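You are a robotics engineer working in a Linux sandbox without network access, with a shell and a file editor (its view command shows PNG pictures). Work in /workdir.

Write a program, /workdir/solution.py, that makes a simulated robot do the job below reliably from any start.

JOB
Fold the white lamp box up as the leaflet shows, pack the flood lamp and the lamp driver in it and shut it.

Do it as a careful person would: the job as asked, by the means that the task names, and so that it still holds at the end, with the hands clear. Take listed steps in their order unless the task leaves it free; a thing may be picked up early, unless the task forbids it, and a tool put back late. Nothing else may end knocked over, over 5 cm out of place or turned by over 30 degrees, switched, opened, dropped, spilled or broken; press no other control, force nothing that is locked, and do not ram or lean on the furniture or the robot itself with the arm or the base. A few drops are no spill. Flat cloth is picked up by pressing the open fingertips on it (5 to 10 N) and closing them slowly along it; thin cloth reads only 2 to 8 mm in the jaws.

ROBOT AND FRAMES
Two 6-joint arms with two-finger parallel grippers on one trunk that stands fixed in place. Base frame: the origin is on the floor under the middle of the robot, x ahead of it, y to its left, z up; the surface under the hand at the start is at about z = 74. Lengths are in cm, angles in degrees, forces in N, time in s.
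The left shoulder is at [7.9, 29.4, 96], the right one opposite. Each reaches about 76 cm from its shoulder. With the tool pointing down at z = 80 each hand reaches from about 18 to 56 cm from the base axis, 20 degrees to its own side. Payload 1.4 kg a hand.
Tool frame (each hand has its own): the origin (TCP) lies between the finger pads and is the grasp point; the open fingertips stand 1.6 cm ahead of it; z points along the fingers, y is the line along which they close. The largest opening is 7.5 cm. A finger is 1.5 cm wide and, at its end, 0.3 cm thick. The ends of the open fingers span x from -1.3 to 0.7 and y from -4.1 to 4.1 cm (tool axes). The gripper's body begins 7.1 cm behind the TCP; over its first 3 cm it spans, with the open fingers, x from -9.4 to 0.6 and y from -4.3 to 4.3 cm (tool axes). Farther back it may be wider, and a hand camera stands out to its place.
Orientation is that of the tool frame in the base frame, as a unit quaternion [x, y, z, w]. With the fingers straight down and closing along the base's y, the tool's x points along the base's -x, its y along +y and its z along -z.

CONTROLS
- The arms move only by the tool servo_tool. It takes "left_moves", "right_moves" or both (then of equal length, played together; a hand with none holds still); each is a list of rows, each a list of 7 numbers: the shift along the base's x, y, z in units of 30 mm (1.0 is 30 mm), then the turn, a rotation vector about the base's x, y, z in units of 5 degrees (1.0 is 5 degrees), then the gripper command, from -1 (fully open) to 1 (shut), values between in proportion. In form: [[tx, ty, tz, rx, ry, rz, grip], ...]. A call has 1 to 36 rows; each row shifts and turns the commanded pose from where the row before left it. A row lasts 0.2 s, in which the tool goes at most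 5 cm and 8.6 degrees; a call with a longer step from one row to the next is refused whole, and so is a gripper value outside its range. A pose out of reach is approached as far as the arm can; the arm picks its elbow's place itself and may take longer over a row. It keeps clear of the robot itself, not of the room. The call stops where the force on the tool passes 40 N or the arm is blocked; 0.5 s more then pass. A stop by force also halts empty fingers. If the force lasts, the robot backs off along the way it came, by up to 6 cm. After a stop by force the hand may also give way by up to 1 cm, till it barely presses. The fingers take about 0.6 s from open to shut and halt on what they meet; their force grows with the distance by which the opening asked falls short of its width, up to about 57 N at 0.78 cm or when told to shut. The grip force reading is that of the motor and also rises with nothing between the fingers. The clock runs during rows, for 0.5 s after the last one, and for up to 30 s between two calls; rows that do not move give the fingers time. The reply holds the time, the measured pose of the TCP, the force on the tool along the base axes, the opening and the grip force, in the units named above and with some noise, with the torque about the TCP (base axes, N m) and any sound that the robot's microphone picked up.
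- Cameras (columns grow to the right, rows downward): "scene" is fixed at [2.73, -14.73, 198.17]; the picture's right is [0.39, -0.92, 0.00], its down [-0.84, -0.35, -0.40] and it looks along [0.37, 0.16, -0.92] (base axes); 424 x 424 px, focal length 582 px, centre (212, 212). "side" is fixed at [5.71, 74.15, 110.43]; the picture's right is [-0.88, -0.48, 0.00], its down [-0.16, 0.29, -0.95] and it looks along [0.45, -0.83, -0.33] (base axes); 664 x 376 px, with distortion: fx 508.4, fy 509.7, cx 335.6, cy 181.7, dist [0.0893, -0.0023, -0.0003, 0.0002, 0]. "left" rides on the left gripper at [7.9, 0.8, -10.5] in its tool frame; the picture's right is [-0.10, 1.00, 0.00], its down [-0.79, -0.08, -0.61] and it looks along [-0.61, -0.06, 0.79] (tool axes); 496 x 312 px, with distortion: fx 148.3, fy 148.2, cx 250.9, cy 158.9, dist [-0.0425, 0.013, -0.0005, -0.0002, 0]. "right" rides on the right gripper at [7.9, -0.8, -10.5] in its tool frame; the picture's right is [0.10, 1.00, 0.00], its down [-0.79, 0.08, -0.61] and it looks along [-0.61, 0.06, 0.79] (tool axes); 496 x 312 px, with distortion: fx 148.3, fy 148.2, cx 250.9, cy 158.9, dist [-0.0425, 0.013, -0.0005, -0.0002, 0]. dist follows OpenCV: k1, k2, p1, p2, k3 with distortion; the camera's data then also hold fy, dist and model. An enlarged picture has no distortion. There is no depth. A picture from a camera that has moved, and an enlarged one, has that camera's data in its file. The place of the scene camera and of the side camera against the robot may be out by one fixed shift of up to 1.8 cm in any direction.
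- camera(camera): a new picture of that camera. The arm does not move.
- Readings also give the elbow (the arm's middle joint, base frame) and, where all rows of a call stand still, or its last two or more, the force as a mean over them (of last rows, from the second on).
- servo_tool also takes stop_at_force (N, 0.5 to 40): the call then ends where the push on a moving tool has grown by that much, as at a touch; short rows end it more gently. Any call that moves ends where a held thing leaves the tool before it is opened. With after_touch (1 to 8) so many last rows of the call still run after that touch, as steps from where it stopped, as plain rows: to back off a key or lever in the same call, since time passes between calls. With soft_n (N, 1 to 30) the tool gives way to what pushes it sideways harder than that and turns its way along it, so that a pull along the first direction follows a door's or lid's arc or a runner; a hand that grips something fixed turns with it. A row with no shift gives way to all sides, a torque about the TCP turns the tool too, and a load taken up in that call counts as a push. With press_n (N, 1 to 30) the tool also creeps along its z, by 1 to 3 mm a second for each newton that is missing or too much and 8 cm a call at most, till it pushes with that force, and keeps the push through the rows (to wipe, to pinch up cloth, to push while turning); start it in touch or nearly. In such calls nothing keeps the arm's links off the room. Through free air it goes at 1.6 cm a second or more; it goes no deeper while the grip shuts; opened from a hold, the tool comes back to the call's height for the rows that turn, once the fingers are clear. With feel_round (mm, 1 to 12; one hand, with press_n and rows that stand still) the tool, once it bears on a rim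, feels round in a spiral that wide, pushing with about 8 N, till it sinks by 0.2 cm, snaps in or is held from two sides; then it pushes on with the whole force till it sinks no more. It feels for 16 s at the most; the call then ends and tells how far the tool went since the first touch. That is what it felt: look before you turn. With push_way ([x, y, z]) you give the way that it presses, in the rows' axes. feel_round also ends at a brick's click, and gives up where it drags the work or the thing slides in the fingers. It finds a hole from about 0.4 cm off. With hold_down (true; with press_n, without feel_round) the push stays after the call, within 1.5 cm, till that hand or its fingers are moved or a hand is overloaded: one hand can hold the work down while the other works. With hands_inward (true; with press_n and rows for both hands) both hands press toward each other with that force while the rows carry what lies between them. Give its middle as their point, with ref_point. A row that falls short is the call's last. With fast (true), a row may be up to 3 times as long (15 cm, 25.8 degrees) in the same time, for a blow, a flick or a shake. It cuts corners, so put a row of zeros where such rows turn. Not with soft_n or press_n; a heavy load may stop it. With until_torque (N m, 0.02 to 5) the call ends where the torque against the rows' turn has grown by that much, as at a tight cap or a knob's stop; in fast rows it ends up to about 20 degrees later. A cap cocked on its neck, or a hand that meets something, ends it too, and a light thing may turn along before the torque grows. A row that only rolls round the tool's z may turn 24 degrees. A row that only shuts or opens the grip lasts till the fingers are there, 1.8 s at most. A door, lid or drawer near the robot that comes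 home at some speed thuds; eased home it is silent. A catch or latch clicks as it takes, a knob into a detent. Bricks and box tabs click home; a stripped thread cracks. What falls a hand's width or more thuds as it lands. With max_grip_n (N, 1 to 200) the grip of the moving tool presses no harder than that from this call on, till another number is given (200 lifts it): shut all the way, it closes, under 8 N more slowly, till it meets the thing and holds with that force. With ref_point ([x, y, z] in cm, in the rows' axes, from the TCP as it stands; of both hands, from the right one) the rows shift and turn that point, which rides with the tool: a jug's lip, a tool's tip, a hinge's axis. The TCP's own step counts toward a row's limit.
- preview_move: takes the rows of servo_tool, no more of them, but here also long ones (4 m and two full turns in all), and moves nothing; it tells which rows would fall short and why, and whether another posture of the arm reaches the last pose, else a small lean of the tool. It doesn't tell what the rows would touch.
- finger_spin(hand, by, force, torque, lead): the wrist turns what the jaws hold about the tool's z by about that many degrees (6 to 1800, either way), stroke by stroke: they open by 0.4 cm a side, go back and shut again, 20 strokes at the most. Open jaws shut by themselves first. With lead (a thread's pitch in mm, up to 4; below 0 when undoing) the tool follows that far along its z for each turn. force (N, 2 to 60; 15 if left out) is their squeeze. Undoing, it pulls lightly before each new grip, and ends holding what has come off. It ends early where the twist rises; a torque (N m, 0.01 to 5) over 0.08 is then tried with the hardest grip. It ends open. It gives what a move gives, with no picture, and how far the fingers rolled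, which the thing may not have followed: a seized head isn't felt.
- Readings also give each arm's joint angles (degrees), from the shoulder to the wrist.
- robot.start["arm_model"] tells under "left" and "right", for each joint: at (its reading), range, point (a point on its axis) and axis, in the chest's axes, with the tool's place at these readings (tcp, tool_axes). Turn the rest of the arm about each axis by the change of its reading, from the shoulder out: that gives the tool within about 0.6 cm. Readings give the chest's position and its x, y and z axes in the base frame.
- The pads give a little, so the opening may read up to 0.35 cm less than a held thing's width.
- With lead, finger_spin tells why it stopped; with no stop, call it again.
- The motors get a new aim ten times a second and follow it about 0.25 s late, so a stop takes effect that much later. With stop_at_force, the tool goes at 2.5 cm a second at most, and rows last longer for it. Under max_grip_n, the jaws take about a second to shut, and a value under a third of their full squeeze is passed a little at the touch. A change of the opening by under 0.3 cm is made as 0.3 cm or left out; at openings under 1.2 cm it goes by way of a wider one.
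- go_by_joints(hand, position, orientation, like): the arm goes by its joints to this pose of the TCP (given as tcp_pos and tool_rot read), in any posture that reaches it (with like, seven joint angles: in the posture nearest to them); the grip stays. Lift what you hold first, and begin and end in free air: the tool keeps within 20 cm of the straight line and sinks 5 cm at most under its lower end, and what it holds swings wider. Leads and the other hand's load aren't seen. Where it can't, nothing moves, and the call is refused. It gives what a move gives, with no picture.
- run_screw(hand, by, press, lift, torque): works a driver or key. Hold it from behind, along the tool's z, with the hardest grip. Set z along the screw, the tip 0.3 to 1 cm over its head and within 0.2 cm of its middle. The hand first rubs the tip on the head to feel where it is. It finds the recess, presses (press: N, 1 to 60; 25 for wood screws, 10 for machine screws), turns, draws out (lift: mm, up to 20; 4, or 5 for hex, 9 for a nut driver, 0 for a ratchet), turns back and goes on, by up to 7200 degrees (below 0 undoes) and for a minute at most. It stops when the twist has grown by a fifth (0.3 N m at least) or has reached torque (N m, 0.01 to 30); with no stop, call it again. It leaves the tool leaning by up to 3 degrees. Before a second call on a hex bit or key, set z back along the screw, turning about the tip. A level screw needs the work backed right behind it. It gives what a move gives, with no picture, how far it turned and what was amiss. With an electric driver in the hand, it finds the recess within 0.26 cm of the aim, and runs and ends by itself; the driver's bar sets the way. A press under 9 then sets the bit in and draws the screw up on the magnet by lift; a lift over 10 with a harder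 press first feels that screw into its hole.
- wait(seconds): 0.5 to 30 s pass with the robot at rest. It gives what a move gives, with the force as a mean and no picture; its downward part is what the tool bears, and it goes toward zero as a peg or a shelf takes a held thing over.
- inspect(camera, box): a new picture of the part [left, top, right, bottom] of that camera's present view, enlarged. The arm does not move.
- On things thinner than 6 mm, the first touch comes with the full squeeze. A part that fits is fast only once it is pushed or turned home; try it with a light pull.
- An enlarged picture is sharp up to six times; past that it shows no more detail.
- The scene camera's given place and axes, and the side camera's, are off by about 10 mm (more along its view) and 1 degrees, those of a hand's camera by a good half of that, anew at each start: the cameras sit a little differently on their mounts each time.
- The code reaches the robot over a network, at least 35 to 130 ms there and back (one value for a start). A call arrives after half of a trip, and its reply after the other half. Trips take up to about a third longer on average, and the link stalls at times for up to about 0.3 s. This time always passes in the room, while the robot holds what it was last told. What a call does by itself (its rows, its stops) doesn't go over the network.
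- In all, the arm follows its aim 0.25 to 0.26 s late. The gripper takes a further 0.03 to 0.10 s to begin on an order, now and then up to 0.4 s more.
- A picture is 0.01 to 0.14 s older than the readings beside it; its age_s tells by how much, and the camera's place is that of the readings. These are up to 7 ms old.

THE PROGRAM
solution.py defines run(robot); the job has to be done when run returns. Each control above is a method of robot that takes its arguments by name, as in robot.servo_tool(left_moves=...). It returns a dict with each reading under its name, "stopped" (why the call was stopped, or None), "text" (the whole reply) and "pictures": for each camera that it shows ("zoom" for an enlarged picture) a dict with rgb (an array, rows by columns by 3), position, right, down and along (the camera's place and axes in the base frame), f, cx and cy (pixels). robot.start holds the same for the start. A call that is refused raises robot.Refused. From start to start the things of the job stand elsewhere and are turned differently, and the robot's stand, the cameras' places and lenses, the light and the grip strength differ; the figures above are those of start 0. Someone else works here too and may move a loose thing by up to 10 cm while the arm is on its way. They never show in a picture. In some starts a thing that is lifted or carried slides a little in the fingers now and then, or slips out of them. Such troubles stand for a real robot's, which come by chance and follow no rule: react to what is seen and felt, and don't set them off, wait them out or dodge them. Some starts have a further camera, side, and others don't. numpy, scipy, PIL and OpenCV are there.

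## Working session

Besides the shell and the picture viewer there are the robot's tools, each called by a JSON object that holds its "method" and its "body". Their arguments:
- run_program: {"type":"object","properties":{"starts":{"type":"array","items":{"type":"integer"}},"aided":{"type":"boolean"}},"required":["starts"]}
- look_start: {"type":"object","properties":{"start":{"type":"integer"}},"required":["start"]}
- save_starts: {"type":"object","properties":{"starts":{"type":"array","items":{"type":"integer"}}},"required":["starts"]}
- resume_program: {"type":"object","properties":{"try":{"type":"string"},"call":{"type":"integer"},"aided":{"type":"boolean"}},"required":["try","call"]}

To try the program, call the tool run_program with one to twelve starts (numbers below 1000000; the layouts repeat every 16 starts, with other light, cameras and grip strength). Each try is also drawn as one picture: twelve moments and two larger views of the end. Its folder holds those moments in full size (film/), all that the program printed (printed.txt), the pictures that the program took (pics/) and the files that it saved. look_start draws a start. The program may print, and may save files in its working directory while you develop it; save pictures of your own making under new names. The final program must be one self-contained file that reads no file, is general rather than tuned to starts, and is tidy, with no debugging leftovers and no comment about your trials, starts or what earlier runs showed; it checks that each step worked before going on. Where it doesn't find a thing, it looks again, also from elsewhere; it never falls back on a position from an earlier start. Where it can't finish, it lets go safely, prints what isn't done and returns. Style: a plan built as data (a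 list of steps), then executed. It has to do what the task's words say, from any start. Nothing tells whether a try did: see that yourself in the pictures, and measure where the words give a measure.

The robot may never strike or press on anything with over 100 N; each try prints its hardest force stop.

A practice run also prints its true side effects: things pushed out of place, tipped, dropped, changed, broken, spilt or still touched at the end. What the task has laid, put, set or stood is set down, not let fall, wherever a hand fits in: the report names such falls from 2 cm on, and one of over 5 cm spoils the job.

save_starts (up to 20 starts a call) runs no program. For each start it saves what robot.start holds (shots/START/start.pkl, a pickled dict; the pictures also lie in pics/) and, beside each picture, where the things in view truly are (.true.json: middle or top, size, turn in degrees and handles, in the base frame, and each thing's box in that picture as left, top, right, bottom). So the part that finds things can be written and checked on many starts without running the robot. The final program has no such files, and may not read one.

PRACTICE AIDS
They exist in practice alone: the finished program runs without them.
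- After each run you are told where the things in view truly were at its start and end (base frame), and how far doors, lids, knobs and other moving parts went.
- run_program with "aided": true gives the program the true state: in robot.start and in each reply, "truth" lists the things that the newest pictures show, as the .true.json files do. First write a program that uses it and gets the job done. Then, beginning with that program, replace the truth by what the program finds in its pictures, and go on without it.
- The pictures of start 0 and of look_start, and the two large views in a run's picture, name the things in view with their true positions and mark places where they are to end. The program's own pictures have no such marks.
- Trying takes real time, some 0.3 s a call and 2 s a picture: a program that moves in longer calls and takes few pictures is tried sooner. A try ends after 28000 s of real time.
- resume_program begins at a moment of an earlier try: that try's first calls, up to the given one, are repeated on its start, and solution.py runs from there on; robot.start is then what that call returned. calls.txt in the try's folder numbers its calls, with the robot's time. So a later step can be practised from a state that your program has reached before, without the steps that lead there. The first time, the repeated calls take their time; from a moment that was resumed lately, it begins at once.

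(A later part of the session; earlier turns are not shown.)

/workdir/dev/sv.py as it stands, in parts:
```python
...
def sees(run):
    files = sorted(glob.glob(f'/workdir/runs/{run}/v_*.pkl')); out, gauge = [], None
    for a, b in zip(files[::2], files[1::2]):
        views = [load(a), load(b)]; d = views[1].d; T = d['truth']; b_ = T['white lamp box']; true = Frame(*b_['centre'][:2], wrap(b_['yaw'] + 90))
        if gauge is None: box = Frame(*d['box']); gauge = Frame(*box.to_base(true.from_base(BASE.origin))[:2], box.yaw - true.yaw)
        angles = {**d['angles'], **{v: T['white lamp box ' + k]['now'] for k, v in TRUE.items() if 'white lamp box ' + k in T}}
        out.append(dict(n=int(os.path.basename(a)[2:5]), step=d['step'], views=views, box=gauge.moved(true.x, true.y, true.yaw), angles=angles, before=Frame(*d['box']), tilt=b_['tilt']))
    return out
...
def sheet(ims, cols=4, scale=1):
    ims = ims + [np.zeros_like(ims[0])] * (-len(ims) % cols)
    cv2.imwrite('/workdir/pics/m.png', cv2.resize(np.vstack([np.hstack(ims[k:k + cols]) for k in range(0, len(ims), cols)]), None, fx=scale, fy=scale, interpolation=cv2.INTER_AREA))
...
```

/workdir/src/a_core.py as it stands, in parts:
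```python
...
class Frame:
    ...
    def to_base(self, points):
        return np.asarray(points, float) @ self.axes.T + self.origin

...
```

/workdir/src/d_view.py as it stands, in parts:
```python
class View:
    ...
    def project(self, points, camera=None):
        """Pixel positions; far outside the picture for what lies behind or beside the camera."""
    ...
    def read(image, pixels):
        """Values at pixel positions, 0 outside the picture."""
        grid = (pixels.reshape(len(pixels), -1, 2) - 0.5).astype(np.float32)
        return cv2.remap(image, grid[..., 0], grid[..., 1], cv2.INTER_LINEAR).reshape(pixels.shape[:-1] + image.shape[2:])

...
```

```bash
cd /workdir && cat src/g_fold.py src/h_shut.py src/z_run.py
```

```text
def between(first, last, spacing=15):
    return np.linspace(first, last, int(abs(last - first) / spacing) + 2)


def outside(angle, radius):
    """Where a fingertip touches the outside of a panel folded by this angle: across from its crease, and above."""
    return radius * cos(angle) + FINGER_HALF * sin(angle), radius * sin(angle) - FINGER_HALF * cos(angle)


def pin(job, side, way_in, other, frame=None):
    """A fingertip keeps the floor pressed on the table."""
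    x, y, _, *posture = way_in[-1]
    job.steady(side, way_in, [(x, y, CARD, *posture, 0, (0, 0, -force)) for force in (0, 15)], other=other, frame=frame)


def flick(job, side, frame, x, edge, radius, ahead=0):
    """A fingertip pushes against a flat panel's cut edge and carries it up by friction."""
    def pose(y, z, push=0, press=0):
        return x, y, z, 0, ahead * np.clip((z - 2) / 2.5, 0, 1), -5, 0, (0, -push, -press)
    y = edge + FINGER_HALF
    job.go({side: [pose(y + 1, 2), pose(y + 1, 1)]}, frame)
    job.go({side: [pose(y + 1, 0), pose(y + 1, 0, 0, 5), pose(y, 0, 10, 5)]}, frame, step=0.45)
    z = frame.from_base(job.arms[side].pose().tip)[2]
    way = [pose(y, z, 10, press) for press in (3.5, 2, 0.5, -1)]
    way += [pose(y + radius * (cos(angle) - 1), z + radius * sin(angle), push) for angle, push in ((10, 10), (20, 10), (30, 10), (45, 9), (62, 5))]
    job.go({side: way + [pose(y - 0.85 * radius, 0.8 * radius, 1)]}, frame, step=2)
    job.go({side: [pose(y - 0.5 * radius, 0.95 * radius), (x, y + 2, 5, 0, ahead / 2, 30)]}, frame)


def hoist(job, side, frame, x, ahead, crease, edge, angle):
    """Pinches the raised end of a row of panels, swings the row up about its first crease, drawn taut, and lets it back."""
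    def pose(at, pull, gap=0.0, beyond=0.0):
        radius = edge - crease - 1.8 + beyond
        return (x, crease + radius * cos(at), radius * sin(at), 0, ahead * min(at / 50, 1), np.interp(at, (10, 100), (45, 0)), gap,
                (0, pull * cos(at), pull * sin(at)))
    job.go({side: [(x, edge + 0.6, 5.1, 0, 0, 45, 4), (x, edge - 2.2, 2.3, 0, 0, 45, 4)]}, frame, step=2)
    job.go({side: [(x, edge - 2.2, 2.3, 0, 0, 45, gap) for gap in (3, 2, 1, 0, 0, 0)]}, frame, max_grip_n=200)
    job.go({side: [pose(at, 5) for at in between(20, angle, 10)] + [pose(angle, 5)] + [pose(at, 3) for at in between(angle, 55, 20)]}, frame, step=2.5)
    job.go({side: [pose(55, 0, 3)] * 3 + [pose(55, 0, 3, 4)]}, frame)


def crosswise(job):
    """The side on which the lid lies, and a frame with the left hand's +y or the right hand's -y toward its end of the blank."""
    side = LEFT if wrap(job.box.yaw) > 0 else RIGHT
    return side, job.box.moved(0, 0, -90 * side)


def wall_arc(x, first, last, force, leans):
    """A fingertip on the outside of the front or back wall takes it from one angle to another."""
    way = []
    for angle in between(first, last):
        across, z = outside(angle, 4.2)
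        slant = np.interp(angle, (0, 90, 120), (150, 60, 30))
        way.append((x, HALF_WIDTH + across, z, 0, 0, np.interp(angle, (40, 90, 130), leans), 0, (0, -force * sin(slant), -force * cos(slant))))
    return way


def pin_for_back(job):
    side, frame = crosswise(job)
    pin(job, -side, [(0, 8, 9, 0, 0, 25), (0, -1.5, 7, 0, 0, 32), (0, -1.5, 1, 0, 0, 32)], (0, 29, 9), frame)


def flick_tuck(job):
    pin_for_back(job)
    flick(job, *crosswise(job), 0, 26.95, 5.6)
    job.see()


def lift_back(job):
    pin_for_back(job)
    hoist(job, *crosswise(job), 0, -20, HALF_WIDTH, 26.85, 106)
    job.see()


def pin_for_front(job):
    side, frame = crosswise(job)
    way_in = [(0, 20, 23, 0, -15, 40), (0, 8, 22, 0, -20, 30), (0, 3, 13, 0, -10, 20), (0.5, 1.5, 6, 0, 0, 20), (0.5, 1.5, 1, 0, 0, 20)]
    pin(job, side, way_in, (2.5, 15, 9), frame)


def flick_front(job):
    pin_for_front(job)
    side, frame = crosswise(job)
    flick(job, -side, frame, 2.5, 11.3, HEIGHT)
    job.see()


def fold_front_and_back(job):
    """Each wall is taken far beyond upright; lying on the floor, it serves to hold the box while the other is folded."""
    pin_for_front(job)
    lid_side, frame = crosswise(job)
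    side = -lid_side
    leans = (50, 35, 45)
    job.go({side: [(0, 13, 3, 0, 0, 45)] + wall_arc(0, 12, 90, 1, leans) + wall_arc(0, 100, 145, 4, leans)}, frame, step=2)
    across, z = outside(152, 4.2)
    job.go({side: [(0, HALF_WIDTH + across, z, 0, 0, out, 0, (0, 0, -force)) for out, force in ((45, 8), (58, 14))]}, frame, step=0.6)
    job.let_go()
    job.go({lid_side: [(0, 27, 14, 0, 0, 45), (0, 23, 5, 0, 0, 55), (0, 13, 3, 0, 0, 55)]}, frame)
    leans = (55, 42, 30)
    job.go({lid_side: wall_arc(0, 40, 90, 1, leans) + wall_arc(0, 100, 138, 4, leans)}, frame, step=1.5)
    job.go({side: [(0, HALF_WIDTH + across, z, 0, 0, 58)] + wall_arc(0, 140, 70, 0, (65, 65, 62)) + [(0, 14, 4, 0, 0, 60), (0, 22, 10, 0, 0, 30)]}, frame, step=2)
    job.go({lid_side: [(0, HALF_WIDTH + across, z, 0, 0, 30, 0, (0, -1, -force)) for force in (6, 15)]}, frame, step=0.6)
    job.robot.wait(seconds=10)
    job.go({lid_side: wall_arc(0, 150, 70, 0, leans) + [(0, 15, 5, 0, 0, 45), (0, 22, 12, 0, 0, 10)]}, frame, step=1.5)
    job.see()


WORK_PLACE = Frame(40.5, 0, 0)


def turn_box(job):
    """The hand on the lid's side takes the front wall and turns the box till the lid is away from the robot."""
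    side, frame = crosswise(job)
    start, goal = job.box, WORK_PLACE

    def pose(box, z, gap):
        return box.pose(side, -HALF_WIDTH - 0.2, 2.8, z, -90, 0, 22, gap)
    job.go({side: [(-4, 20, 25, 0, -25, 15), (-5, -2, 25, 0, -25, 0, 6), pose(start, 13, 6), pose(start, 8, 6)], -side: [job.stand_by(-side)]}, frame)
    job.go({side: [pose(start, 4, gap) for gap in (6, 4, 2, 1, 0, 0)]}, step=1.5, max_grip_n=200)
    route = [Frame(*(start.origin + (goal.origin - start.origin) * share ** 2)[:2], wrap(start.yaw) * (1 - share)) for share in np.linspace(0, 1, 10)]
    job.go({side: [pose(box, 4, 0) for box in route] + [pose(goal, 4, gap) for gap in (0, 2, 4, 4)] + [pose(goal, 9, 4)]}, step=2, swing=5)
    job.go({side: [(-6, 16, 13, -30, -10, 15)]}, goal)
    job.box = goal
    job.see()


EAR_POSTURES = {'back': ((25, 7, 47), (20, -12, 55), (25, -44, 40), (22, -48, 33)),
                'front': ((66, -20, 33), (65, -12, 32), (64, -5, 31), (62, 5, 30))}
EAR_OVERFOLD = {'back': 158, 'front': 148}
WALL_SIGN = {'back': 1, 'front': -1}
BY_FRONT_WALL, CLEAR_OF_WALLS = (-2.2, 3.4, 0, -22, 17), (-0.5, 3.9, -85, -14, 26)
BESIDE_BOX = (-3, 21.5, 14, 0, -25, 20)


def pin_floor(job, side, hold):
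    """Comes down between the walls, along the fingers."""
    x, y, yaw, ahead, out = hold
    way_in = [(x + back * sin(ahead), y + across * sin(out) - 0.3 * (z > 1), z, yaw, ahead, out) for z, back, across in ((13, 5, 4), (5, 2, 0), (1, 0, 0))]
    pin(job, side, [BESIDE_BOX] + way_in, BESIDE_BOX)


def fold_ear(job, side, wall):
    """A fingertip takes an ear far round its upright crease, and lets it spring back."""
    pin_floor(job, -side, BY_FRONT_WALL)
    name, sign = f'{NAME[side]} {wall} ear', WALL_SIGN[wall]

    def pose(angle, force=0.0, radius=3.2, off=0.0):
        angles = {**job.angles, f'left {wall} ear': angle, wall: np.interp(angle, (90, 150), (job.angles[wall], min(job.angles[wall], 62)))}
        tip = on_panel(angles, f'left {wall} ear', (sign * (HALF_WIDTH + np.interp(angle, (90, 150), (2.6, 2.1))), EAR_HINGE + radius, -0.35 - off))
        low = max(2.9 - tip[2], 0) * (angle < 90)
        tip += vec(sign * cos(angles[wall]) / sin(angles[wall]), 0, 1) * low
        posture = [np.interp(angle, (0, 45, 90, 150), values) for values in zip(*EAR_POSTURES[wall])]
        return (*tip, *posture, 0, (-sign * force * cos(angle), -force * sin(angle), 0))
    start = min(job.angles[name], 90)
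    entry = pose(start, 0, 7, 1.5)
    job.go({side: [(entry[0], max(entry[1], 16), 8, entry[3], min(entry[4], -3), entry[5]), entry, pose(start, 0, 3.2, 1.2)]})
    last = EAR_OVERFOLD[wall]
    job.go({side: [pose(angle, np.interp(angle, (0, 150), (1, 2.5))) for angle in between(start, last)] + [pose(last, 2.5)] * 14}, step=1.2)
    job.go({side: [pose(angle) for angle in between(last - 8, 70, 20)] + [(pose(70)[0], 15, 6, *pose(70)[3:])]}, step=2)
    job.see()


def right_front(job, side):
    """Pushes the front wall upright, from outside, near its end."""
    pin_floor(job, -side, CLEAR_OF_WALLS)
    posture = (66, -25, 40)

    def pose(angle, y, force=0.0):
        across, z = outside(angle, 3.6)
        return -HALF_WIDTH - across - 0.3, y, z, *posture, 0, (force, 0, 0)
    start = job.angles['front'] - 22
    job.go({side: [(-9, 20, 10, *posture), pose(start, 13), pose(start, 6.8)]})
    job.go({side: [pose(angle, 6.8, 1.5) for angle in between(start, 95)] + [pose(95, 6.8, 1.5)] * 3}, step=1)
    job.go({side: [pose(60, 6.8), pose(60, 13), (-7, 20, 12, 30, -25, 30)]}, step=2.5)
    job.see()


def right_back(job, side):
    """Pushes the back wall upright, from outside, reaching in under the lid's wing."""
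    pin_floor(job, -side, CLEAR_OF_WALLS)

    def pose(angle, y, force=0.0):
        across, z = outside(angle, 3.6)
        return HALF_WIDTH + across + 0.3, y, z + (y - 7) * 0.3, 0, 4, 67, 0, (-force, 0, 0)
    start = job.angles['back'] - 22
    job.go({side: [(3, 21, 11, 0, -15, 45), pose(start, 16), pose(start, 12), pose(start, 7)]})
    job.go({side: [pose(angle, 7, 1.5) for angle in between(start, 104)] + [pose(104, 7, 1.5)] * 8}, step=1)
    job.go({side: [pose(66, 7), pose(66, 12), pose(66, 16), (3, 22, 10, 0, -10, 40)]}, step=2.5)
    job.see()


def jaws(job, side, stages):
    """Poses of a hand that closes across a side wall. A stage: the upper fingertip's y and z, opening, outward lean and push."""
    def pose(y, z, gap, out, push=0, press=0):
        place = job.box.pose(side, -1.7, y + gap / 2 * cos(out), z - gap / 2 * sin(out), gap=gap, push=(0, -push, -press))
        return place._replace(axes=job.box.axes @ turn(-side * out) @ turn(y=-26) @ DOWN)
    return {side: [pose(*stage) for stage in stages]}


def flick_side(job, side):
    """Lifts the inner wall's end off the table."""
    pin_floor(job, -side, CLEAR_OF_WALLS)
    flick(job, side, job.box, -2.5, 21.3, 6, -20)
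    job.see()


def lift_side(job, side):
    pin_floor(job, -side, CLEAR_OF_WALLS)
    hoist(job, side, job.box, -2, -24, HALF_LENGTH, 21.3, 92)
    job.see()


def crease_top(job, side):
    """The shut fingers take the row of side panels upright by the inner wall, and then iron its narrow top flat."""
    pin_floor(job, -side, CLEAR_OF_WALLS)
    arc = [(HALF_LENGTH + radius * cos(angle), radius * sin(angle), 0, 65) for angle, radius in ((45, 8.1), (60, 8.2), (75, 8.3), (90, 8.5))]
    job.go(jaws(job, side, ((22, 10, 0, 45), (20, 5.5, 0, 60), (15.5, 4.3, 0, 64))))
    job.go(jaws(job, side, arc + [(6.9, 8.2, 0, 65), (6.6, 7, 0, 65)]), step=1.2)
    job.go(jaws(job, side, ((6.6, 6.4, 0, 65, 2, 3), (6.6, 6.1, 0, 65, 6, 21))), step=0.5)
    job.robot.wait(seconds=4)
    job.go(jaws(job, side, ((6.6, 6.1, 0, 65, 1, 2), (7.6, 7.6, 0, 65), (11, 9, 0, 65))), step=1.5)
    job.see()


def roll_side(job, side):
    """The lower fingertip backs the outer wall, while the upper one rolls the inner wall down over the ears."""
    job.go(jaws(job, side, ((12, 9.5, 6, 62), (9, 8.4, 6, 62), (6.2, 7.4, 5.6, 60))), step=1.5, max_grip_n=200)
    job.go(jaws(job, side, ((4.9, 7.4, 5.7, 47), (4.9, 6.5, 5, 42), (5, 5.3, 4.3, 34), (5.3, 4.2, 3.6, 22), (5.8, 3.3, 2.9, 12),
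                            (6.4, 2.8, 2.3, 4), (7.2, 2.8, 1.5, 0))), step=0.6, swing=4)
    job.go(jaws(job, side, [(8, 3, 0.7, 0)] * 3))


def lock_side(job, side):
    """Pinches the rolled wall and pushes it down till its tab clicks into the floor's slot."""
    pin_floor(job, -side, CLEAR_OF_WALLS)
    job.arms.clicks = 0
    roll_side(job, side)
    job.go(jaws(job, side, [(8.35, 3, 0, 0)] * 4), max_grip_n=15)
    for force in (16, 21, 26):
        if not job.arms.clicks:
            job.go(jaws(job, side, [(8.35, 3, 0, 0, 0, force)] * 2), step=0.4)
    job.robot.wait(seconds=2)
    if job.arms.clicks:
        job.locked.add(side)
    job.go(jaws(job, side, [(8.35, 2.6, 0, 0, 0, 8), (6.85, 2.6, 3, 0, 0, 3), (6.85, 2.6, 3, 0), (6.85, 2.8, 3, 0)]), step=1.5, max_grip_n=200)
    job.go({side: [(-4.5, 8.35, 9, 0, -26, 0, 3), BESIDE_BOX]}, step=2)
    job.see()
LID_X, LID_HINGE, WING_LEAN = HALF_WIDTH, HEIGHT + 0.1, 75


def across_lid(stages):
    """Poses of a hand that reaches in from the side and closes across the upright lid.

    A stage: how far the front and the rear pad are before the lid, and the fingertips' y and z.
    """
    return [(LID_X - (front + rear) / 2, y, z, -90, 0, WING_LEAN, front - rear) for front, rear, y, z in stages]


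BESIDE_LID = (2, 21, 15, -80, 0, 55)


def hold_lid(job, side):
    """Pinches the lid across its flat wing."""
    job.steady(side, [BESIDE_LID] + across_lid([(2, -2, 16, 12), (2, -2, 6.2, 10)]), across_lid([(0, 0, 6.2, 10)] * 5),
               across_lid([(1.5, -1.5, 6.2, 10)] * 3 + [(1.5, -1.5, 15.5, 11)]) + [BESIDE_LID], BESIDE_LID)


def hold_front(job, side):
    """Pinches the front wall."""
    def pose(z, gap):
        return -HALF_WIDTH, 4 + (z - 4.5) * 0.5, z, -90, 0, 32, gap
    beside = (-5, 19, 15, -75, 0, 40, 3.5)
    job.steady(side, [beside, pose(9, 3.5), pose(4.5, 3.5)], [pose(4.5, 0)] * 5, [pose(4.5, 3)] * 3 + [pose(10, 3), beside], BESIDE_LID)


def fold_wing(job, side, hold):
    """The front fingertip sweeps a wing round till it nearly lies on the lid, which the rear finger backs."""
    def stage(angle):
        radius = np.interp(angle, (45, 150), (3.4, 2.6))
        front = radius * sin(angle) + np.interp(angle, (0, 90, 180), (-0.6, 0, 0.2))
        rear = min(front, np.interp(angle, (120, 150), (-1.3, -0.2)))
        return front, rear, WING_HINGE + radius * cos(angle) + np.interp(angle, (0, 90, 180), (0, 0.45, 0)), 9.8
    hold(job, -side)
    job.go({side: across_lid([(-2.5, -2.5, 15.5, 10.5)])}, step=2.5, max_grip_n=200)
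    job.go({side: across_lid([(-2.5, -2.5, 11.2, 9.8)])}, step=1)
    job.go({side: across_lid([stage(angle) for angle in between(0, WING_OVERFOLD)] + [stage(WING_OVERFOLD)] * 8)}, step=0.8)
    job.go({side: across_lid([stage(angle) for angle in between(WING_OVERFOLD, 70)] + [(3.2, -1.2, 16, 12)]) + [BESIDE_LID]}, step=1.5)
    job.see()


WING_OVERFOLD = 165


def way_of(angle):
    """The direction of a panel that is turned this far from upright toward the front."""
    return vec(-sin(angle), 0, cos(angle))


def on_lid(lid, y, posture, force=0.0, radius=7.5, off=0.0):
    """A fingertip on the outside of the lid."""
    normal = way_of(lid - 90)
    return (*(vec(LID_X, y, LID_HINGE) + radius * way_of(lid) + (0.45 + off) * normal), *posture, 0, -force * normal)


def on_tuck(lid, tuck, y, posture, force=0.0, radius=4.0, off=0.0):
    """A fingertip on the outside of the tuck flap."""
    normal = way_of(lid + tuck - 90)
    tip = vec(LID_X, y, LID_HINGE) + LID_DEPTH * way_of(lid) + radius * way_of(lid + tuck) + (0.45 + off) * normal
    return (*tip, *posture, 0, -force * normal)


def lid_angle(job):
    return job.angles['lid'] + job.angles['back'] - 90


def fold_tuck(job, side):
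    """A fingertip sweeps the tuck flap forward and down."""
    hold_lid(job, -side)
    lid, start, posture = lid_angle(job), job.angles['tuck'], (0, -5, 55)
    job.go({side: [(6, 18, 20, *posture), on_tuck(lid, start, 9, posture, off=2), on_tuck(lid, start, 2, posture, off=1.5)]})
    way = [on_tuck(lid, angle, 2, posture, 2) for angle in between(start, TUCK_OVERFOLD)]
    job.go({side: way + way[-1:] * 3}, step=1.0)
    job.go({side: [on_tuck(lid, angle, 2, posture) for angle in between(TUCK_OVERFOLD, 50)] + [(0, 17, 22, *posture)]}, step=2)
    job.see()


TUCK_OVERFOLD = 125


def shut_lid(job, side):
    """One fingertip steers the tuck flap in behind the front wall; the other hand follows the lid and presses it down."""
    job.let_go()
    job.see()
    lid, tuck, steering, pressing = lid_angle(job), job.angles['tuck'], (-70, -25, 35), (0, 0, 42)
    job.go({side: [(-2, 16, 22, *steering), on_tuck(lid, tuck, 2, steering, off=1.5)],
            -side: [(8, 17, 17, *pressing), on_lid(lid, 4.5, pressing, off=2)]})
    job.go({side: [on_tuck(lid + share * 4, tuck + share * (90 - tuck), 2, steering, share, 3.7) for share in (0, 0.5, 1)]
            + [on_tuck(lid + 8, 105, 2, steering, 1.3, 3.7), on_tuck(max(lid + 12, 15), 116, 2, steering, 1.3, 3.7)]}, step=0.6)
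    lids = between(max(lid + 15, 18), 60, 8)
    job.go({-side: [on_lid(lids[0] - 8, 4.5, pressing)]}, step=1.0)
    job.go({side: [on_tuck(angle, 116, 2, steering, 1.3, 3.7) for angle in lids],
            -side: [on_lid(angle, 4.5, pressing, 1.2) for angle in (*lids, 66, 72)]}, step=0.7)
    job.go({side: [(x, 2, z, *steering) for x, z in ((-5, 8), (-8, 9))]}, step=0.8)
    job.go({side: [(-6, 18, 14, *steering)]})
    job.go({-side: [on_lid(angle, 4.5, pressing, force) for angle, force in ((82, 2), (90, 3), (92, 6))]}, step=0.6)
    job.robot.wait(seconds=4)
    job.go({-side: [on_lid(90, 4.5, pressing), on_lid(90, 4.5, pressing, off=3), (-2, 18, 14, *pressing)]}, step=1.5)
    job.see()
class Step(NamedTuple):
    """What is to be done, how, and by what it is known to be done."""
    title: str
    action: Callable
    done: Callable
    tries: int = 3


def at_least(angle, *names):
    return lambda job: sum(job.angles[name] for name in names) >= angle


def side_steps(side):
    name = NAME[side]
    row = [f'{name} {part}' for part in ('outer', 'top', 'inner')]
    return [
        Step('set the front wall upright', partial(right_front, side=side), at_least(86, 'front')),
        Step('set the back wall upright', partial(right_back, side=side), at_least(86, 'back')),
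        Step(f'lift the end of the {name} side', partial(flick_side, side=side), at_least(22, *row), 6),
        Step(f'raise the {name} side', partial(lift_side, side=side), at_least(30, row[0]), 2),
        Step(f'crease the top of the {name} side', partial(crease_top, side=side), at_least(40, row[1]), 2),
        Step(f'roll the {name} side over and lock it', partial(lock_side, side=side), lambda job: side in job.locked, 1)]


def make_plan():
    return [
        Step('find the flat box', survey, lambda job: job.table is not None, 2),
        *(Step(f'get the {name} out of the way', partial(park, name=name), partial(parked, name=name), 6) for name in (DRIVER, LAMP)),
        Step('lay the flat box crosswise', place_blank, blank_placed, 7),
        Step('lift the end of the lid', flick_tuck, at_least(15, 'back', 'lid', 'tuck'), 6),
        Step('raise the back wall', lift_back, at_least(30, 'back'), 2),
        Step('raise the front wall', flick_front, at_least(20, 'front'), 6),
        Step('fold the front and back walls', fold_front_and_back, lambda job: min(job.angles['front'], job.angles['back']) > 62, 1),
        Step('turn the box', turn_box, lambda job: abs(wrap(job.box.yaw)) < 10, 1),
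        *(Step(f'fold the {NAME[side]} {wall} ear in', partial(fold_ear, side=side, wall=wall), at_least(79, f'{NAME[side]} {wall} ear'))
          for side in (LEFT, RIGHT) for wall in ('back', 'front')),
        *side_steps(RIGHT), *side_steps(LEFT),
        *(Step(f'pack the {name}', partial(pack, name=name), lambda job, name=name: name in job.packed, 6) for name in (LAMP, DRIVER)),
        Step('fold the left wing', partial(fold_wing, side=LEFT, hold=hold_lid), at_least(79, 'left wing')),
        Step('fold the tuck flap', partial(fold_tuck, side=LEFT), at_least(50, 'tuck')),
        Step('fold the right wing', partial(fold_wing, side=RIGHT, hold=hold_front), at_least(79, 'right wing')),
        Step('shut the lid', partial(shut_lid, side=LEFT), at_least(86, 'lid'), 1)]


def carry_out(job, step):
    for _ in range(step.tries):
        if step.done(job):
            return
        step.action(job)
    if not step.done(job):
        raise Trouble('it did not come off')
```

```bash
cd /workdir && cat dev/e31.py dev/tools.py dev/tk.py dev/tk_algo.py dev/h.py dev/rp.py dev/steps.py dev/lg.py dev/build.py dev/sv.py
```

```text
import traceback
def true_see(job, *a, **k):
    r = job.robot
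    if PICS:
        for side in NAME: keep(job.eyes.look(side), NAME[side], job)
    true = r.box(); job.angles = {**job.angles, **r.angles()}
    if not hasattr(job, 'gauge'):
        job.gauge = Frame(*job.box.to_base(true.from_base(BASE.origin))[:2], job.box.yaw - true.yaw)
    job.box = job.gauge.moved(true.x, true.y, true.yaw); r.say('SEE', r.state())
Job.see = true_see
def drive(robot, job, first=0, last=99):
    plan = make_plan()
    for k, step in list(enumerate(plan))[first:last]:
        def action(job, step=step):
            robot.say('DO', k, step.title); robot.step = k; step.action(job)
        try:
            carry_out(job, step._replace(action=action))
        except Trouble as t:
            robot.say('FAILED', k, step.title, t, robot.state()); checkpoint(job, 'failed'); return
        except Exception:
            robot.say('CRASH', traceback.format_exc()); return
        if k == 0: robot.say('blank', fr(job.box), 'true', fr(robot.box()), 'edge', job.table.edge, 'goal', fr(job.goal), len(job.eyes.sightings), {short(n): (fr(i.frame), robot.T.get(n, {}).get('centre')) for n, i in job.items.items()})
        if k in (3, 8, 12, 18, 24, 26, 29): checkpoint(job, f'after {k}')
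    robot.say('ALL DONE', robot.state())
def run(robot):
    global PICS; PICS = True
    robot = Spy(robot); job = Job(robot); watch(job); drive(robot, job)
import os, pickle, re, time
np.set_printoptions(precision=1, suppress=True, linewidth=220)
START = int(re.findall(r'start(\d+)', os.getcwd())[-1]) if 'start' in os.getcwd() else 0
def short(n): return ''.join(w[0] for w in n.split()) if ' ' in n else n
TRUE = {'front wall': 'front', 'back wall': 'back', 'lid': 'lid', 'tuck flap': 'tuck'}
for _n in NAME.values(): TRUE.update({f'{_n} {a}': f'{_n} {b}' for a, b in (('front ear',) * 2, ('back ear',) * 2, ('lid wing', 'wing'), ('outer wall', 'outer'), ('wall top', 'top'), ('inner wall', 'inner'))})
class Spy:
    """passes calls on, keeps the truth and a log"""
    def __init__(s, robot):
        s.r, s.start, s.Refused, s.T, s.log, s.n = robot, robot.start, robot.Refused, {}, open('log.txt', 'w'), 0; s.note(robot.start); s.clock = 0
    def note(s, r):
        t = r.get('truth') or []
        for x in (t['things'] if isinstance(t, dict) else t): s.T[x['name']] = x
        s.clock = r.get('clock', getattr(s, 'clock', 0))
    def __getattr__(s, name):
        def call(**k):
            r = getattr(s.r, name)(**k); s.note(r); s.n += 1
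            odd = [l for l in r['text'].split('\n') if l and not l.startswith(('left_', 'right_', 'chest', 'clock', 'stops so far', 'truth')) and 'joints allow' not in l]
            if name in ('servo_tool', 'wait') and (odd or r['stopped']): s.say('  TEXT', (' | '.join(odd) or r['stopped'])[:230])
            return r
        return call
    def say(s, *a): print(f'{s.n}:{s.clock:.0f}s', *a, file=s.log, flush=True)
    def box(s):
        b = s.T.get('white lamp box'); return b and Frame(*b['centre'][:2], wrap(b['yaw'] + 90))
    def angles(s): return {v: s.T['white lamp box ' + k]['now'] for k, v in TRUE.items() if 'white lamp box ' + k in s.T}
    def state(s):
        b = s.box(); return '' if not b else f"box {b.x:.1f} {b.y:.1f} {b.yaw:.0f} t{s.T['white lamp box']['tilt']} " + ' '.join(f'{short(k)}={v:.0f}' for k, v in s.angles().items() if abs(v) > .9)
def tab(robot, name='right'):
    a = robot.angles(); o, t, i = (a[f'{name} {k}'] for k in ('outer', 'top', 'inner')); d = lambda a: vec(cos(a), sin(a))
    p = vec(8.584, .1) + 6.183 * d(o) + .492 * d(o + t) + 6.237 * d(o + t + i); robot.say(f'   tab {p[0]:.2f} {p[1]:.2f}', o, t, i)
def fr(f): return 'None' if f is None else f'({f.x:.1f},{f.y:.1f},{f.yaw:.1f})'
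def watch(job):
    """log every move"""
    move = job.arms.move
    def logged(ways, **k):
        ok = move(ways, **k); F = job.box or BASE
        with open('joints.pkl', 'ab') as f:
            for s in ways: a = job.arms[s]; pickle.dump((job.robot.n, s, a.wanted, a.lead, a.joints, a.aim.push, a.force, ok, a.gap), f)
        job.robot.say(' ', *[f"{NAME[s][0]}{F.from_base(job.arms[s].pose().tip)}e{job.arms[s].pose().tip - job.arms[s].aim.tip}F{job.arms[s].force.round().astype(int)}" for s in ways], job.robot.state()); return ok
    job.arms.move = logged
def keep(view, tag, job):
    d = {k: v for k, v in vars(view).items() if k in ('place', 'axes', 'focal', 'centre', 'lens', 'side', 'joints')}
    pickle.dump(dict(view=d, rgb=view.rgb.astype(np.uint8), clear=view.clear.astype(np.uint8), truth=dict(job.robot.T), box=job.box and (job.box.x, job.box.y, job.box.yaw), angles=dict(getattr(job, 'angles', {})), step=getattr(job.robot, 'step', 0) if 'step' in vars(job.robot) else -1, arms={s: (a.joints, a.errors, a.gap) for s, a in job.arms.items()}, gauge=(job.gauge.x, job.gauge.y, job.gauge.yaw) if hasattr(job, 'gauge') else None), open(f'v_{job.robot.n:03d}_{tag}.pkl', 'wb'))
def prepare(robot):
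    robot = Spy(robot); job = Job(robot); watch(job); job.survey(); say = robot.say
    say('blank', fr(job.box), 'true', fr(robot.box()), 'edge', job.table.edge, len(job.eyes.sightings), {short(n): (fr(i.frame), robot.T.get(n, {}).get('centre')) for n, i in job.items.items()})
    goal = job.blank_goal(); say('goal', fr(goal)); job.park(goal); say('parked', [robot.T.get(n, {}).get('centre') for n in SIZE])
    job.place_blank(goal); say('blank', fr(job.box), 'true', fr(robot.box()), len(job.eyes.sightings)); checkpoint(job, 'placed'); return robot, job

class _P(pickle.Pickler):
    def persistent_id(s, o):
        if isinstance(o, Spy): return 'robot'
        if isinstance(o, type) and globals().get(o.__name__) is o and o.__module__ == __name__: return o.__name__
        if isinstance(o, View) or type(o).__name__ == 'function' and o.__name__ == 'logged': return 'none'
def checkpoint(job, tag=''):
    with open(f'cp_{job.robot.n}.pkl', 'wb') as f:
        reading, job.arms.reading = job.arms.reading, None; _P(f).dump((job, job.robot.n, job.robot.T)); job.arms.reading = reading
    job.robot.say('CP', tag, job.robot.state())
def restore(robot, path):
    robot = Spy(robot)
    class U(pickle.Unpickler):
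        def persistent_load(s, k): return robot if k == 'robot' else None if k == 'none' else globals()[k]
    job, robot.n, T = U(open('/workdir/runs/' + path + '.pkl', 'rb')).load(); robot.T = {**T, **robot.T}; vars(job.arms).pop('move', None); watch(job); return robot, job
PICS = False
def true_see(job, *a, **k):
    """stands in for the tracker"""
    r = job.robot
    job.box, job.angles = r.box() or job.box, {**getattr(job, 'angles', {}), **r.angles()}
    if PICS:
        for side in NAME: keep(job.eyes.look(side), NAME[side], job)
    r.say('SEE', r.state())
Job.true_see = true_see
def snap(job, tag='', cam='scene', size=130):
    v = View(job.robot.start['pictures'][cam] if cam in job.robot.start['pictures'] else job.robot.camera(camera=cam)['pictures'][cam]); c = v.project(job.box.to_base([0, 0, 4])); h, w = v.light.shape
    x, y = int(np.clip(c[0] - size, 0, w - 2 * size)), int(np.clip(c[1] - size * .75, 0, h - size * 1.5))
    n = job.robot.n; im = job.robot.r.inspect(camera=cam, box=[x, y, x + 2 * size, y + int(size * 1.5)])['pictures']['zoom']['rgb']; job.robot.n += 1
    cv2.imwrite(f's_{n:03d}_{tag}.png', np.asarray(im)[..., ::-1])
class slow:
    """with slow(job): every pose is a call of its own"""
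    def __init__(s, job, cam=None, size=130): s.job, s.cam, s.size = job, cam, size
    def __enter__(s):
        s.move = move = s.job.arms.move
        def each(ways, **k):
            for n in range(max(map(len, ways.values()))):
                ok = move({side: [w[min(n, len(w) - 1)]] for side, w in ways.items()}, **k)
                if s.cam: snap(s.job, '', s.cam, s.size)
            return ok
        s.job.arms.move = each
    def __exit__(s, *a): s.job.arms.move = s.move
"""python dev/tk.py [RUN[:k,k]] : the tracker on saved pictures, from the last true state and the usual outcome"""
exec(open('/workdir/dev/sv.py').read().split("if __name__")[0])
cv2.setNumThreads(1)
BOTH = int(os.environ.get('BOTH', 0))
def ear(s, w): return {f'{s} {w} ear': 90}
USUAL = {4: {'tuck': 36}, 5: {'back': 43, 'tuck': 8}, 6: {'front': 35}, 7: {'front': 82, 'back': 88, **{f'{s} {w} ear': -14 for s in ('left', 'right') for w in ('front', 'back')}},
         9: ear('left', 'back'), 10: ear('left', 'front'), 11: ear('right', 'back'), 12: ear('right', 'front'), 27: {'left wing': 86}, 28: {'tuck': 65}, 29: {'right wing': 86}, 30: {'lid': 91, 'tuck': 88}}
for k, s in ((13, 'right'), (19, 'left')):
    USUAL.update({k: {'front': 89}, k + 1: {'back': 91}, k + 2: {f'{s} inner': 32}, k + 3: {f'{s} outer': 43, f'{s} inner': 16}, k + 4: {f'{s} top': 52, f'{s} inner': 40, f'{s} outer': 49}, k + 5: {f'{s} outer': 89.6, f'{s} top': 90, f'{s} inner': 89}})
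def table_of(run):
    class U(pickle.Unpickler):
        def persistent_load(s, k): return None if k in ('robot', 'none') else globals()[k]
    return U(open(sorted(glob.glob(f'/workdir/runs/{run}/cp_*.pkl'))[0], 'rb')).load()[0].table
def vector(box, angles): return np.r_[box.x, box.y, box.yaw, [angles[n] for n in CREASES]]
exec(open('/workdir/dev/tk_algo.py').read())
def one(a):
    run, ks = a; S, table, out = sees(run), table_of(run), []
    for k, s in enumerate(S):
        if ks and k not in ks: continue
        last = S[k - 1]['angles'] if k else dict.fromkeys(CREASES, 0.0); true = vector(s['box'], s['angles'])
        changed = k and (k + 1 == len(S) or S[k + 1]['step'] != s['step'] or max(abs(s['angles'][n] - last[n]) for n in USUAL.get(s['step'], ['lid'])) > 12)
        usual = USUAL.get(s['step'], {}) if changed else {}
        t = time.process_time(); views = [v for v in s['views'] if BOTH or s['step'] < 8 or np.linalg.norm(s['box'].from_base(forward(v.side, v.joints)[0])[:2]) > 10] or s['views']; s['views'] = views; fit = track(s['views'], table, s['before'], last, usual); err = fit.state - true; err[2] = wrap(err[2])
        for side in ('left', 'right'): i = 3 + CREASES.index(side + ' top'); err[i + 1] += err[i]; err[i] = 0
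        out.append((run, k, s['step'], err, true, fit.stray(), time.process_time() - t, [draw(v, Frame(*fit.state[:3]), dict(zip(CREASES, fit.state[3:])), camera=v.nudged(p.nudge)) for v, p in zip(s['views'], fit.pictures)] if ks else None))
    return out
if __name__ == '__main__':
    from multiprocessing import Pool
    jobs = [(a.split(':')[0], [int(k) for k in a.split(':')[1].split(',')] if ':' in a else None) for a in sys.argv[1:]] or [(f'045_start{n}', None) for n in (1, 2, 4, 7, 14)]
    with Pool(2) as p: R = sum(p.map(one, jobs, 1), [])
    for run, k, step, err, true, stray, t, ims in R:
        bad = {short(n): f'{true[3 + i]:.0f}{err[3 + i]:+.0f}' for i, n in enumerate(CREASES) if abs(err[3 + i]) > 6}
        if bad or ims or np.hypot(*err[:2]) > .7 or abs(err[2]) > 2.5 or stray > .05: print(run[4:], k, 'step', step, err[:3], bad, f'stray {stray:.2f}')
    E = np.array([r[3] for r in R]); print(len(R), 'rms', np.sqrt((E[:, :3] ** 2).mean(0)).round(2), np.sqrt((E[:, 3:] ** 2).mean(0)), f'{np.mean([r[6] for r in R]):.1f}s')
    if R[0][7]: sheet(sum((r[7] for r in R), []))
def track(views, table, box, angles, usual):
    expected = vector(box, {**angles, **usual})
    spread = np.r_[.6, .6, 2, [2 if 'top' in n else 10 if n in usual else 4 for n in CREASES]]
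    for s in ('left', 'right'):
        if angles[s + ' outer'] > 85:
            for n in ('front', 'back', s + ' outer', s + ' top', s + ' inner', s + ' front ear', s + ' back ear'): spread[3 + CREASES.index(n)] = .3
    fit = Fit(views, table, expected, spread)
    fit.shift((2, 1, .5))
    for reaches in ((1, .6), (.5, .3)):
        for n in CREASES:
            if spread[3 + CREASES.index(n)] > 2 and (n in usual or n in ('front', 'back') and expected[3 + CREASES.index(n)] > 30): fit.scan(n, np.arange(-30 * ('ear' in n), 125, 5))
        fit.refine(reaches)
    return fit
"""harness for the replica: exec the src parts, with truth-based seeing"""
import sys, time, os, glob, copy; sys.path.insert(0, '/workdir/dev')
import rep
from rep import Robot
for p in sorted(glob.glob('/workdir/src/*.py')): exec(compile(open(p).read(), p, 'exec'))
np.set_printoptions(precision=1, suppress=True, linewidth=220)
def short(n): return ''.join(w[0] for w in n.split()) if ' ' in n else n
TRUE = {'front wall': 'front', 'back wall': 'back', 'lid': 'lid', 'tuck flap': 'tuck'}
for _n in NAME.values(): TRUE.update({f'{_n} {a}': f'{_n} {b}' for a, b in (('front ear',) * 2, ('back ear',) * 2, ('lid wing', 'wing'), ('outer wall', 'outer'), ('wall top', 'top'), ('inner wall', 'inner'))})
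UNTRUE = {v: k for k, v in TRUE.items()}
class Rig(Job):
    def __init__(s, v=1, yaw=0, angles={}, noise=0, snap=0, **kw):
        s.robot = s.r = Robot(yaw=yaw - 90, angles={UNTRUE[k]: a for k, a in angles.items()}, **kw); s.arms = Arms(s.r); s.v, s.noise, s.snap = v, noise, snap; s.items = {}; s.hold = None; s.locked = set(); s.packed = set(); s.rng = np.random.default_rng(kw.get('seed', 0) + 50); s.see(); s.limits = []
    def true(s):
        b = rep.truth(s.r.reply())['box']; return Frame(*b['centre'][:2], wrap(b['yaw'] + 90)), {TRUE[k]: a for k, a in s.r.angles().items()}, b['tilt']
    def see(s, *a, **k):
        s.box, s.angles, _ = s.true(); s.box = s.box.moved(*s.rng.normal(size=3) * s.noise * vec(1, 1, 3))
    def work_place(s): return Frame(40.5, 0, 0)
    def state(s):
        b, a, t = s.true(); return f'{b.x:.1f} {b.y:.1f} {b.yaw:.0f} t{t} ' + ' '.join(f'{short(k)}={v:.0f}' for k, v in a.items() if abs(v) > 1.5) + ' ' + ''.join(h[0].upper() for h in s.r.locked)
    def go(s, ways, frame=None, **k):
        s.r.hits = {}; ok = Job.go(s, ways, frame, **k); t = s.arms.reading['text']
        if t: s.limits.append(t)
        if s.snap: s.r.snap(str(len(s.r.frames)))
        if s.v: print(f"{len(s.r.frames) - 1}|{s.r.d.time:.0f}s", *[f"{NAME[side][0]}{s.box.from_base(s.arms[side].pose().tip)}F{s.arms[side].force.round().astype(int)}" for side in ways], s.state(), t,
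              sorted({'-'.join(short(x) if x in rep.PAN else x.split('.')[0].replace('left ', 'L').replace('right ', 'R').replace('finger', 'f') for x in k) for k in s.r.hits}) if s.v > 1 else '')
        return ok
VAR = [dict(), dict(mu=1., kb=1.35), dict(my=.5, kb=1.), dict(mu=.4, my=.25), dict(fric=1.4, err=1, seed=1, noise=.25), dict(fric=.7, err=1, seed=2, noise=.25, mu=1.), dict(err=1, seed=3, imp=5, noise=.25, mut=.7), dict(err=1, seed=4, noise=.25, mu=.8)]
def many(trial, cases):
    from multiprocessing import Pool
    with Pool(2) as p: return p.map(trial, cases, 1)
FAR = {'flood lamp': (30, 42, 0), 'lamp driver': (30, -42, 0)}
class slow:
    def __init__(s, job): s.job = job
    def __enter__(s):
        go = s.job.go
        def each(ways, frame=None, **k):
            for n in range(max(map(len, ways.values()))): ok = go({side: [w[min(n, len(w) - 1)]] for side, w in ways.items()}, frame, **k)
            return ok
        s.job.go = each
    def __exit__(s, *a): del s.job.go
VAR2 = VAR + [dict(muf=.6, my=.45), dict(muf=.7, mu=.5, err=1, seed=5, noise=.3)]
"""python dev/rp.py FIRST LAST [case ...] : the plan in the replica"""
exec(open('/workdir/dev/h.py').read())
import mujoco, traceback
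L, R = 1, -1
def put_items(g):
    b = g.true()[0]
    for n in SIZE:
        g.r.d.joint(n).qpos[:] = [*(b.to_base([*PACKED_AT[n], .25 + SIZE[n][2] / 2]) / 100), cos(b.yaw / 2), 0, 0, sin(b.yaw / 2)]; g.packed.add(n)
def make(P, first, v=0, side=1):
    if first < 9: return Rig(v, yaw=88 * side, x=35, y=-4 * side, **{**FAR, **P})
    A = {'front': 87, 'back': 89, 'tuck': 4, 'left front ear': -12, 'left back ear': -17, 'right front ear': -12, 'right back ear': -16}
    return Rig(v, yaw=1, x=40.6, y=0, angles=A, **{**FAR, **P})
def drive(g, first, last, out):
    for k, step in list(enumerate(make_plan()))[first:last]:
        if 'pack' in step.title: put_items(g); continue
        def action(job, step=step):
            if g.v: print('DO', k, step.title)
            out.append(str(k)); step.action(job)
        try: carry_out(g, step._replace(action=action))
        except Trouble as t: out.append(f'FAILED {step.title} {t}'); return False
    return True
def trial(a):
    P, first, last, side = a; g = make(P, first, side=side); out = []; drive(g, first, last, out)
    return ' '.join(out) + f' | {g.r.d.time:.0f}s ' + g.state() + ' ' + str([t for t in g.limits if 'LIM' in t][:1])
if __name__ == '__main__':
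    first, last = int(sys.argv[1]), int(sys.argv[2]); cases = [int(c) for c in sys.argv[3:]] or range(len(VAR2))
    for c, r in zip(cases, many(trial, [(VAR2[c], first, last, 1 if c % 2 == 0 else -1) for c in cases])): print(c, r)
"""python dev/steps.py RUN first last: per step, what changed (truth), for all starts of a run"""
import sys, re, glob
lo, hi = (int(sys.argv[2]), int(sys.argv[3])) if len(sys.argv) > 3 else (0, 99)
for path in sorted(glob.glob(f'/workdir/runs/{sys.argv[1]}*/log.txt'), key=lambda p: int(re.findall(r'start(\d+)', p)[0])):
    out, last, now, box, lastbox, step = [], {}, {}, None, None, None
    def flush():
        global last, lastbox
        if step is not None:
            ch = ' '.join(f'{k}{now.get(k, 0)}' for k in {**last, **now} if abs(now.get(k, 0) - last.get(k, 0)) > 3)
            moved = box and (not lastbox or max(abs(a - b) for a, b in zip(box[:2], lastbox[:2])) > .5 or abs(box[2] - lastbox[2]) > 2)
            if lo <= step <= hi: out.append(f'[{step}] {ch}' + (' @%.1f,%.1f,%.0f' % tuple(box) if moved else ''))
            last = {k: now.get(k, 0) if abs(now.get(k, 0) - last.get(k, 0)) > 3 else last.get(k, 0) for k in {**last, **now}}
            if moved: lastbox = box
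    end = ''
    for l in open(path):
        m = re.search(r'box (\S+) (\S+) (\S+) t\S+ (.*)', l)
        if m and ' DO ' not in l: box = [float(v) for v in m.groups()[:3]]; now = {k: int(v) for k, v in re.findall(r'(\w+)=(-?\d+)', m[4])}
        m = re.search(r' DO (\d+)', l)
        if m: flush(); step = int(m[1])
        if 'FAILED' in l or 'CRASH' in l or 'ALL DONE' in l: end = ' '.join(l.split(' box ')[0].split())[:110]
    flush(); print(re.findall(r'start(\d+)', path)[0] + ':', *out, '|', end)
"""python dev/lg.py RUN [first [last]] : the log, with only the changed parts of the state"""
import sys, re, glob
run = sys.argv[1]; path = (glob.glob(f"/workdir/runs/{run}/log.txt") or glob.glob(f"/workdir/runs/{run}*/log.txt"))[0]; lo = int(sys.argv[2]) if len(sys.argv) > 2 else 0; hi = int(sys.argv[3]) if len(sys.argv) > 3 else 9999; last = {}; lastbox = ''
for l in open(path):
    m = re.match(r'(\d+):', l); n = int(m[1]) if m else lo
    if ' SEE box' in l or not lo <= n <= hi: continue
    m = re.search(r'box (\S+ \S+ \S+ t\S+) (.*)', l)
    if m:
        now = dict(re.findall(r'(\w+)=(-?\d+)', m[2])); ch = {k: now.get(k, '0') for k in {**last, **now} if abs(int(now.get(k, 0)) - int(last.get(k, 0))) > 1}
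        last.update(ch); l = l[:m.start()] + (f'box {m[1]} ' if m[1] != lastbox else '') + ' '.join(f'{k}={v}' for k, v in ch.items()); lastbox = m[1]
    l = re.sub(r'\[\s+', '[', re.sub(r'\s+', ' ', l)); l = re.sub(r'e\[-?0\.[0-4]? ?-?0\.[0-4]? ?-?0\.[0-4]? ?\]', '', l); l = re.sub(r'F\[-?[012] -?[012] -?[012]\]', '', l)
    print(l[:260])
"""python dev/build.py [experiment] : solution.py = src parts (+ dev tools + experiment)"""
import sys, glob
parts = sorted(glob.glob('/workdir/src/*.py'))
if len(sys.argv) > 1: parts = [p for p in parts if 'zz_' not in p] + ['/workdir/dev/tools.py', f'/workdir/dev/{sys.argv[1]}.py']
open('/workdir/solution.py', 'w').write('\n\n\n'.join(open(p).read().strip('\n') for p in parts) + '\n')
compile(open('/workdir/solution.py').read(), 'solution.py', 'exec')
"""data of the tracker: python dev/sv.py RUN first count"""
import glob, json, sys, pickle, time, os
for f in sorted(glob.glob('/workdir/src/*.py')): exec(compile(open(f).read(), f, 'exec'))
np.set_printoptions(precision=1, suppress=True, linewidth=220)
TRUE = {'front wall': 'front', 'back wall': 'back', 'lid': 'lid', 'tuck flap': 'tuck'}
for _n in NAME.values(): TRUE.update({f'{_n} {a}': f'{_n} {b}' for a, b in (('front ear',) * 2, ('back ear',) * 2, ('lid wing', 'wing'), ('outer wall', 'outer'), ('wall top', 'top'), ('inner wall', 'inner'))})
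def short(n): return ''.join(w[0] for w in n.split()) if ' ' in n else n
def load(path):
    d = pickle.load(open(path, 'rb')); v = d['view']
    view = View(dict(rgb=d['rgb'], position=v['place'], right=v['axes'][:, 0], down=v['axes'][:, 1], along=v['axes'][:, 2], f=v['focal'][0], fy=v['focal'][1], cx=v['centre'][0], cy=v['centre'][1], dist=v['lens']))
    view.clear, view.side, view.joints, view.d = np.float32(d['clear']), v['side'], v['joints'], d
    return view
def sees(run):
    files = sorted(glob.glob(f'/workdir/runs/{run}/v_*.pkl')); out, gauge = [], None
    for a, b in zip(files[::2], files[1::2]):
        views = [load(a), load(b)]; d = views[1].d; T = d['truth']; b_ = T['white lamp box']; true = Frame(*b_['centre'][:2], wrap(b_['yaw'] + 90))
        if gauge is None: box = Frame(*d['box']); gauge = Frame(*box.to_base(true.from_base(BASE.origin))[:2], box.yaw - true.yaw)
        angles = {**d['angles'], **{v: T['white lamp box ' + k]['now'] for k, v in TRUE.items() if 'white lamp box ' + k in T}}
        out.append(dict(n=int(os.path.basename(a)[2:5]), step=d['step'], views=views, box=gauge.moved(true.x, true.y, true.yaw), angles=angles, before=Frame(*d['box']), tilt=b_['tilt']))
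    return out
def draw(view, box, angles, colour=(0, 0, 255), image=None, camera=None):
    im = (255 * (view.rgb[..., ::-1] / np.percentile(view.rgb, 99.5)).clip(0, 1) ** .8).astype(np.uint8).copy() if image is None else image
    for name in PANELS:
        p = view.project(box.to_base(on_panel(angles, name, np.vstack([np.c_[PANELS[name][3], np.full(len(PANELS[name][3]), .1)]]))), camera) if 0 else None
        q = view.project(box.to_base(on_panel(angles, name, rim(name, .5)[0])), camera) if len(rim(name, .5)[0]) else []
        for x, y in q:
            if 0 <= x < 496 and 0 <= y < 312: im[int(y), int(x)] = colour
    return im
def sheet(ims, cols=4, scale=1):
    ims = ims + [np.zeros_like(ims[0])] * (-len(ims) % cols)
    cv2.imwrite('/workdir/pics/m.png', cv2.resize(np.vstack([np.hstack(ims[k:k + cols]) for k in range(0, len(ims), cols)]), None, fx=scale, fy=scale, interpolation=cv2.INTER_AREA))
if __name__ == '__main__':
    S = sees(sys.argv[1]); print([(k, s['step']) for k, s in enumerate(S)]); ims = []
    for k in map(int, sys.argv[2:]):
        for v in S[k]['views']:
            im = draw(v, S[k]['box'], S[k]['angles']); cv2.putText(im, f"{k}:step{S[k]['step']} {NAME[v.side]}", (3, 14), 0, .5, (0, 255, 255)); ims.append(im)
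    sheet(ims)
```

```bash
cd /workdir && export OMP_NUM_THREADS=1 && python dev/sv.py 045_start1 0 | head -3; python - <<'E'
exec(open('/workdir/dev/sv.py').read().split("if __name__")[0])
ims=[]
for run in ('045_start1','045_start4','045_start2'):
    S=sees(run)
    for s in S:
        if s['step'] in (25,26):
            for v in s['views']:
                im=(255*(v.rgb[...,::-1]/np.percentile(v.rgb,99.5)).clip(0,1)).astype(np.uint8)
                c=v.project(s['box'].to_base([0,0,2])).astype(int); x,y=np.clip(c-[70,55],0,[356,202])
                ims.append(cv2.resize(im[y:y+110,x:x+140],None,fx=2.5,fy=2.5,interpolation=cv2.INTER_CUBIC))
sheet(ims)
E
```

```text
[(0, 4), (1, 4), (2, 5), (3, 6), (4, 6), (5, 7), (6, 8), (7, 9), (8, 9), (9, 10), (10, 11), (11, 11), (12, 12), (13, 13), (14, 13), (15, 14), (16, 15), (17, 16), (18, 17), (19, 18), (20, 21), (21, 21), (22, 22), (23, 23), (24, 24), (25, 25), (26, 26), (27, 27), (28, 27), (29, 28), (30, 29), (31, 29), (32, 30), (33, 30)]
```

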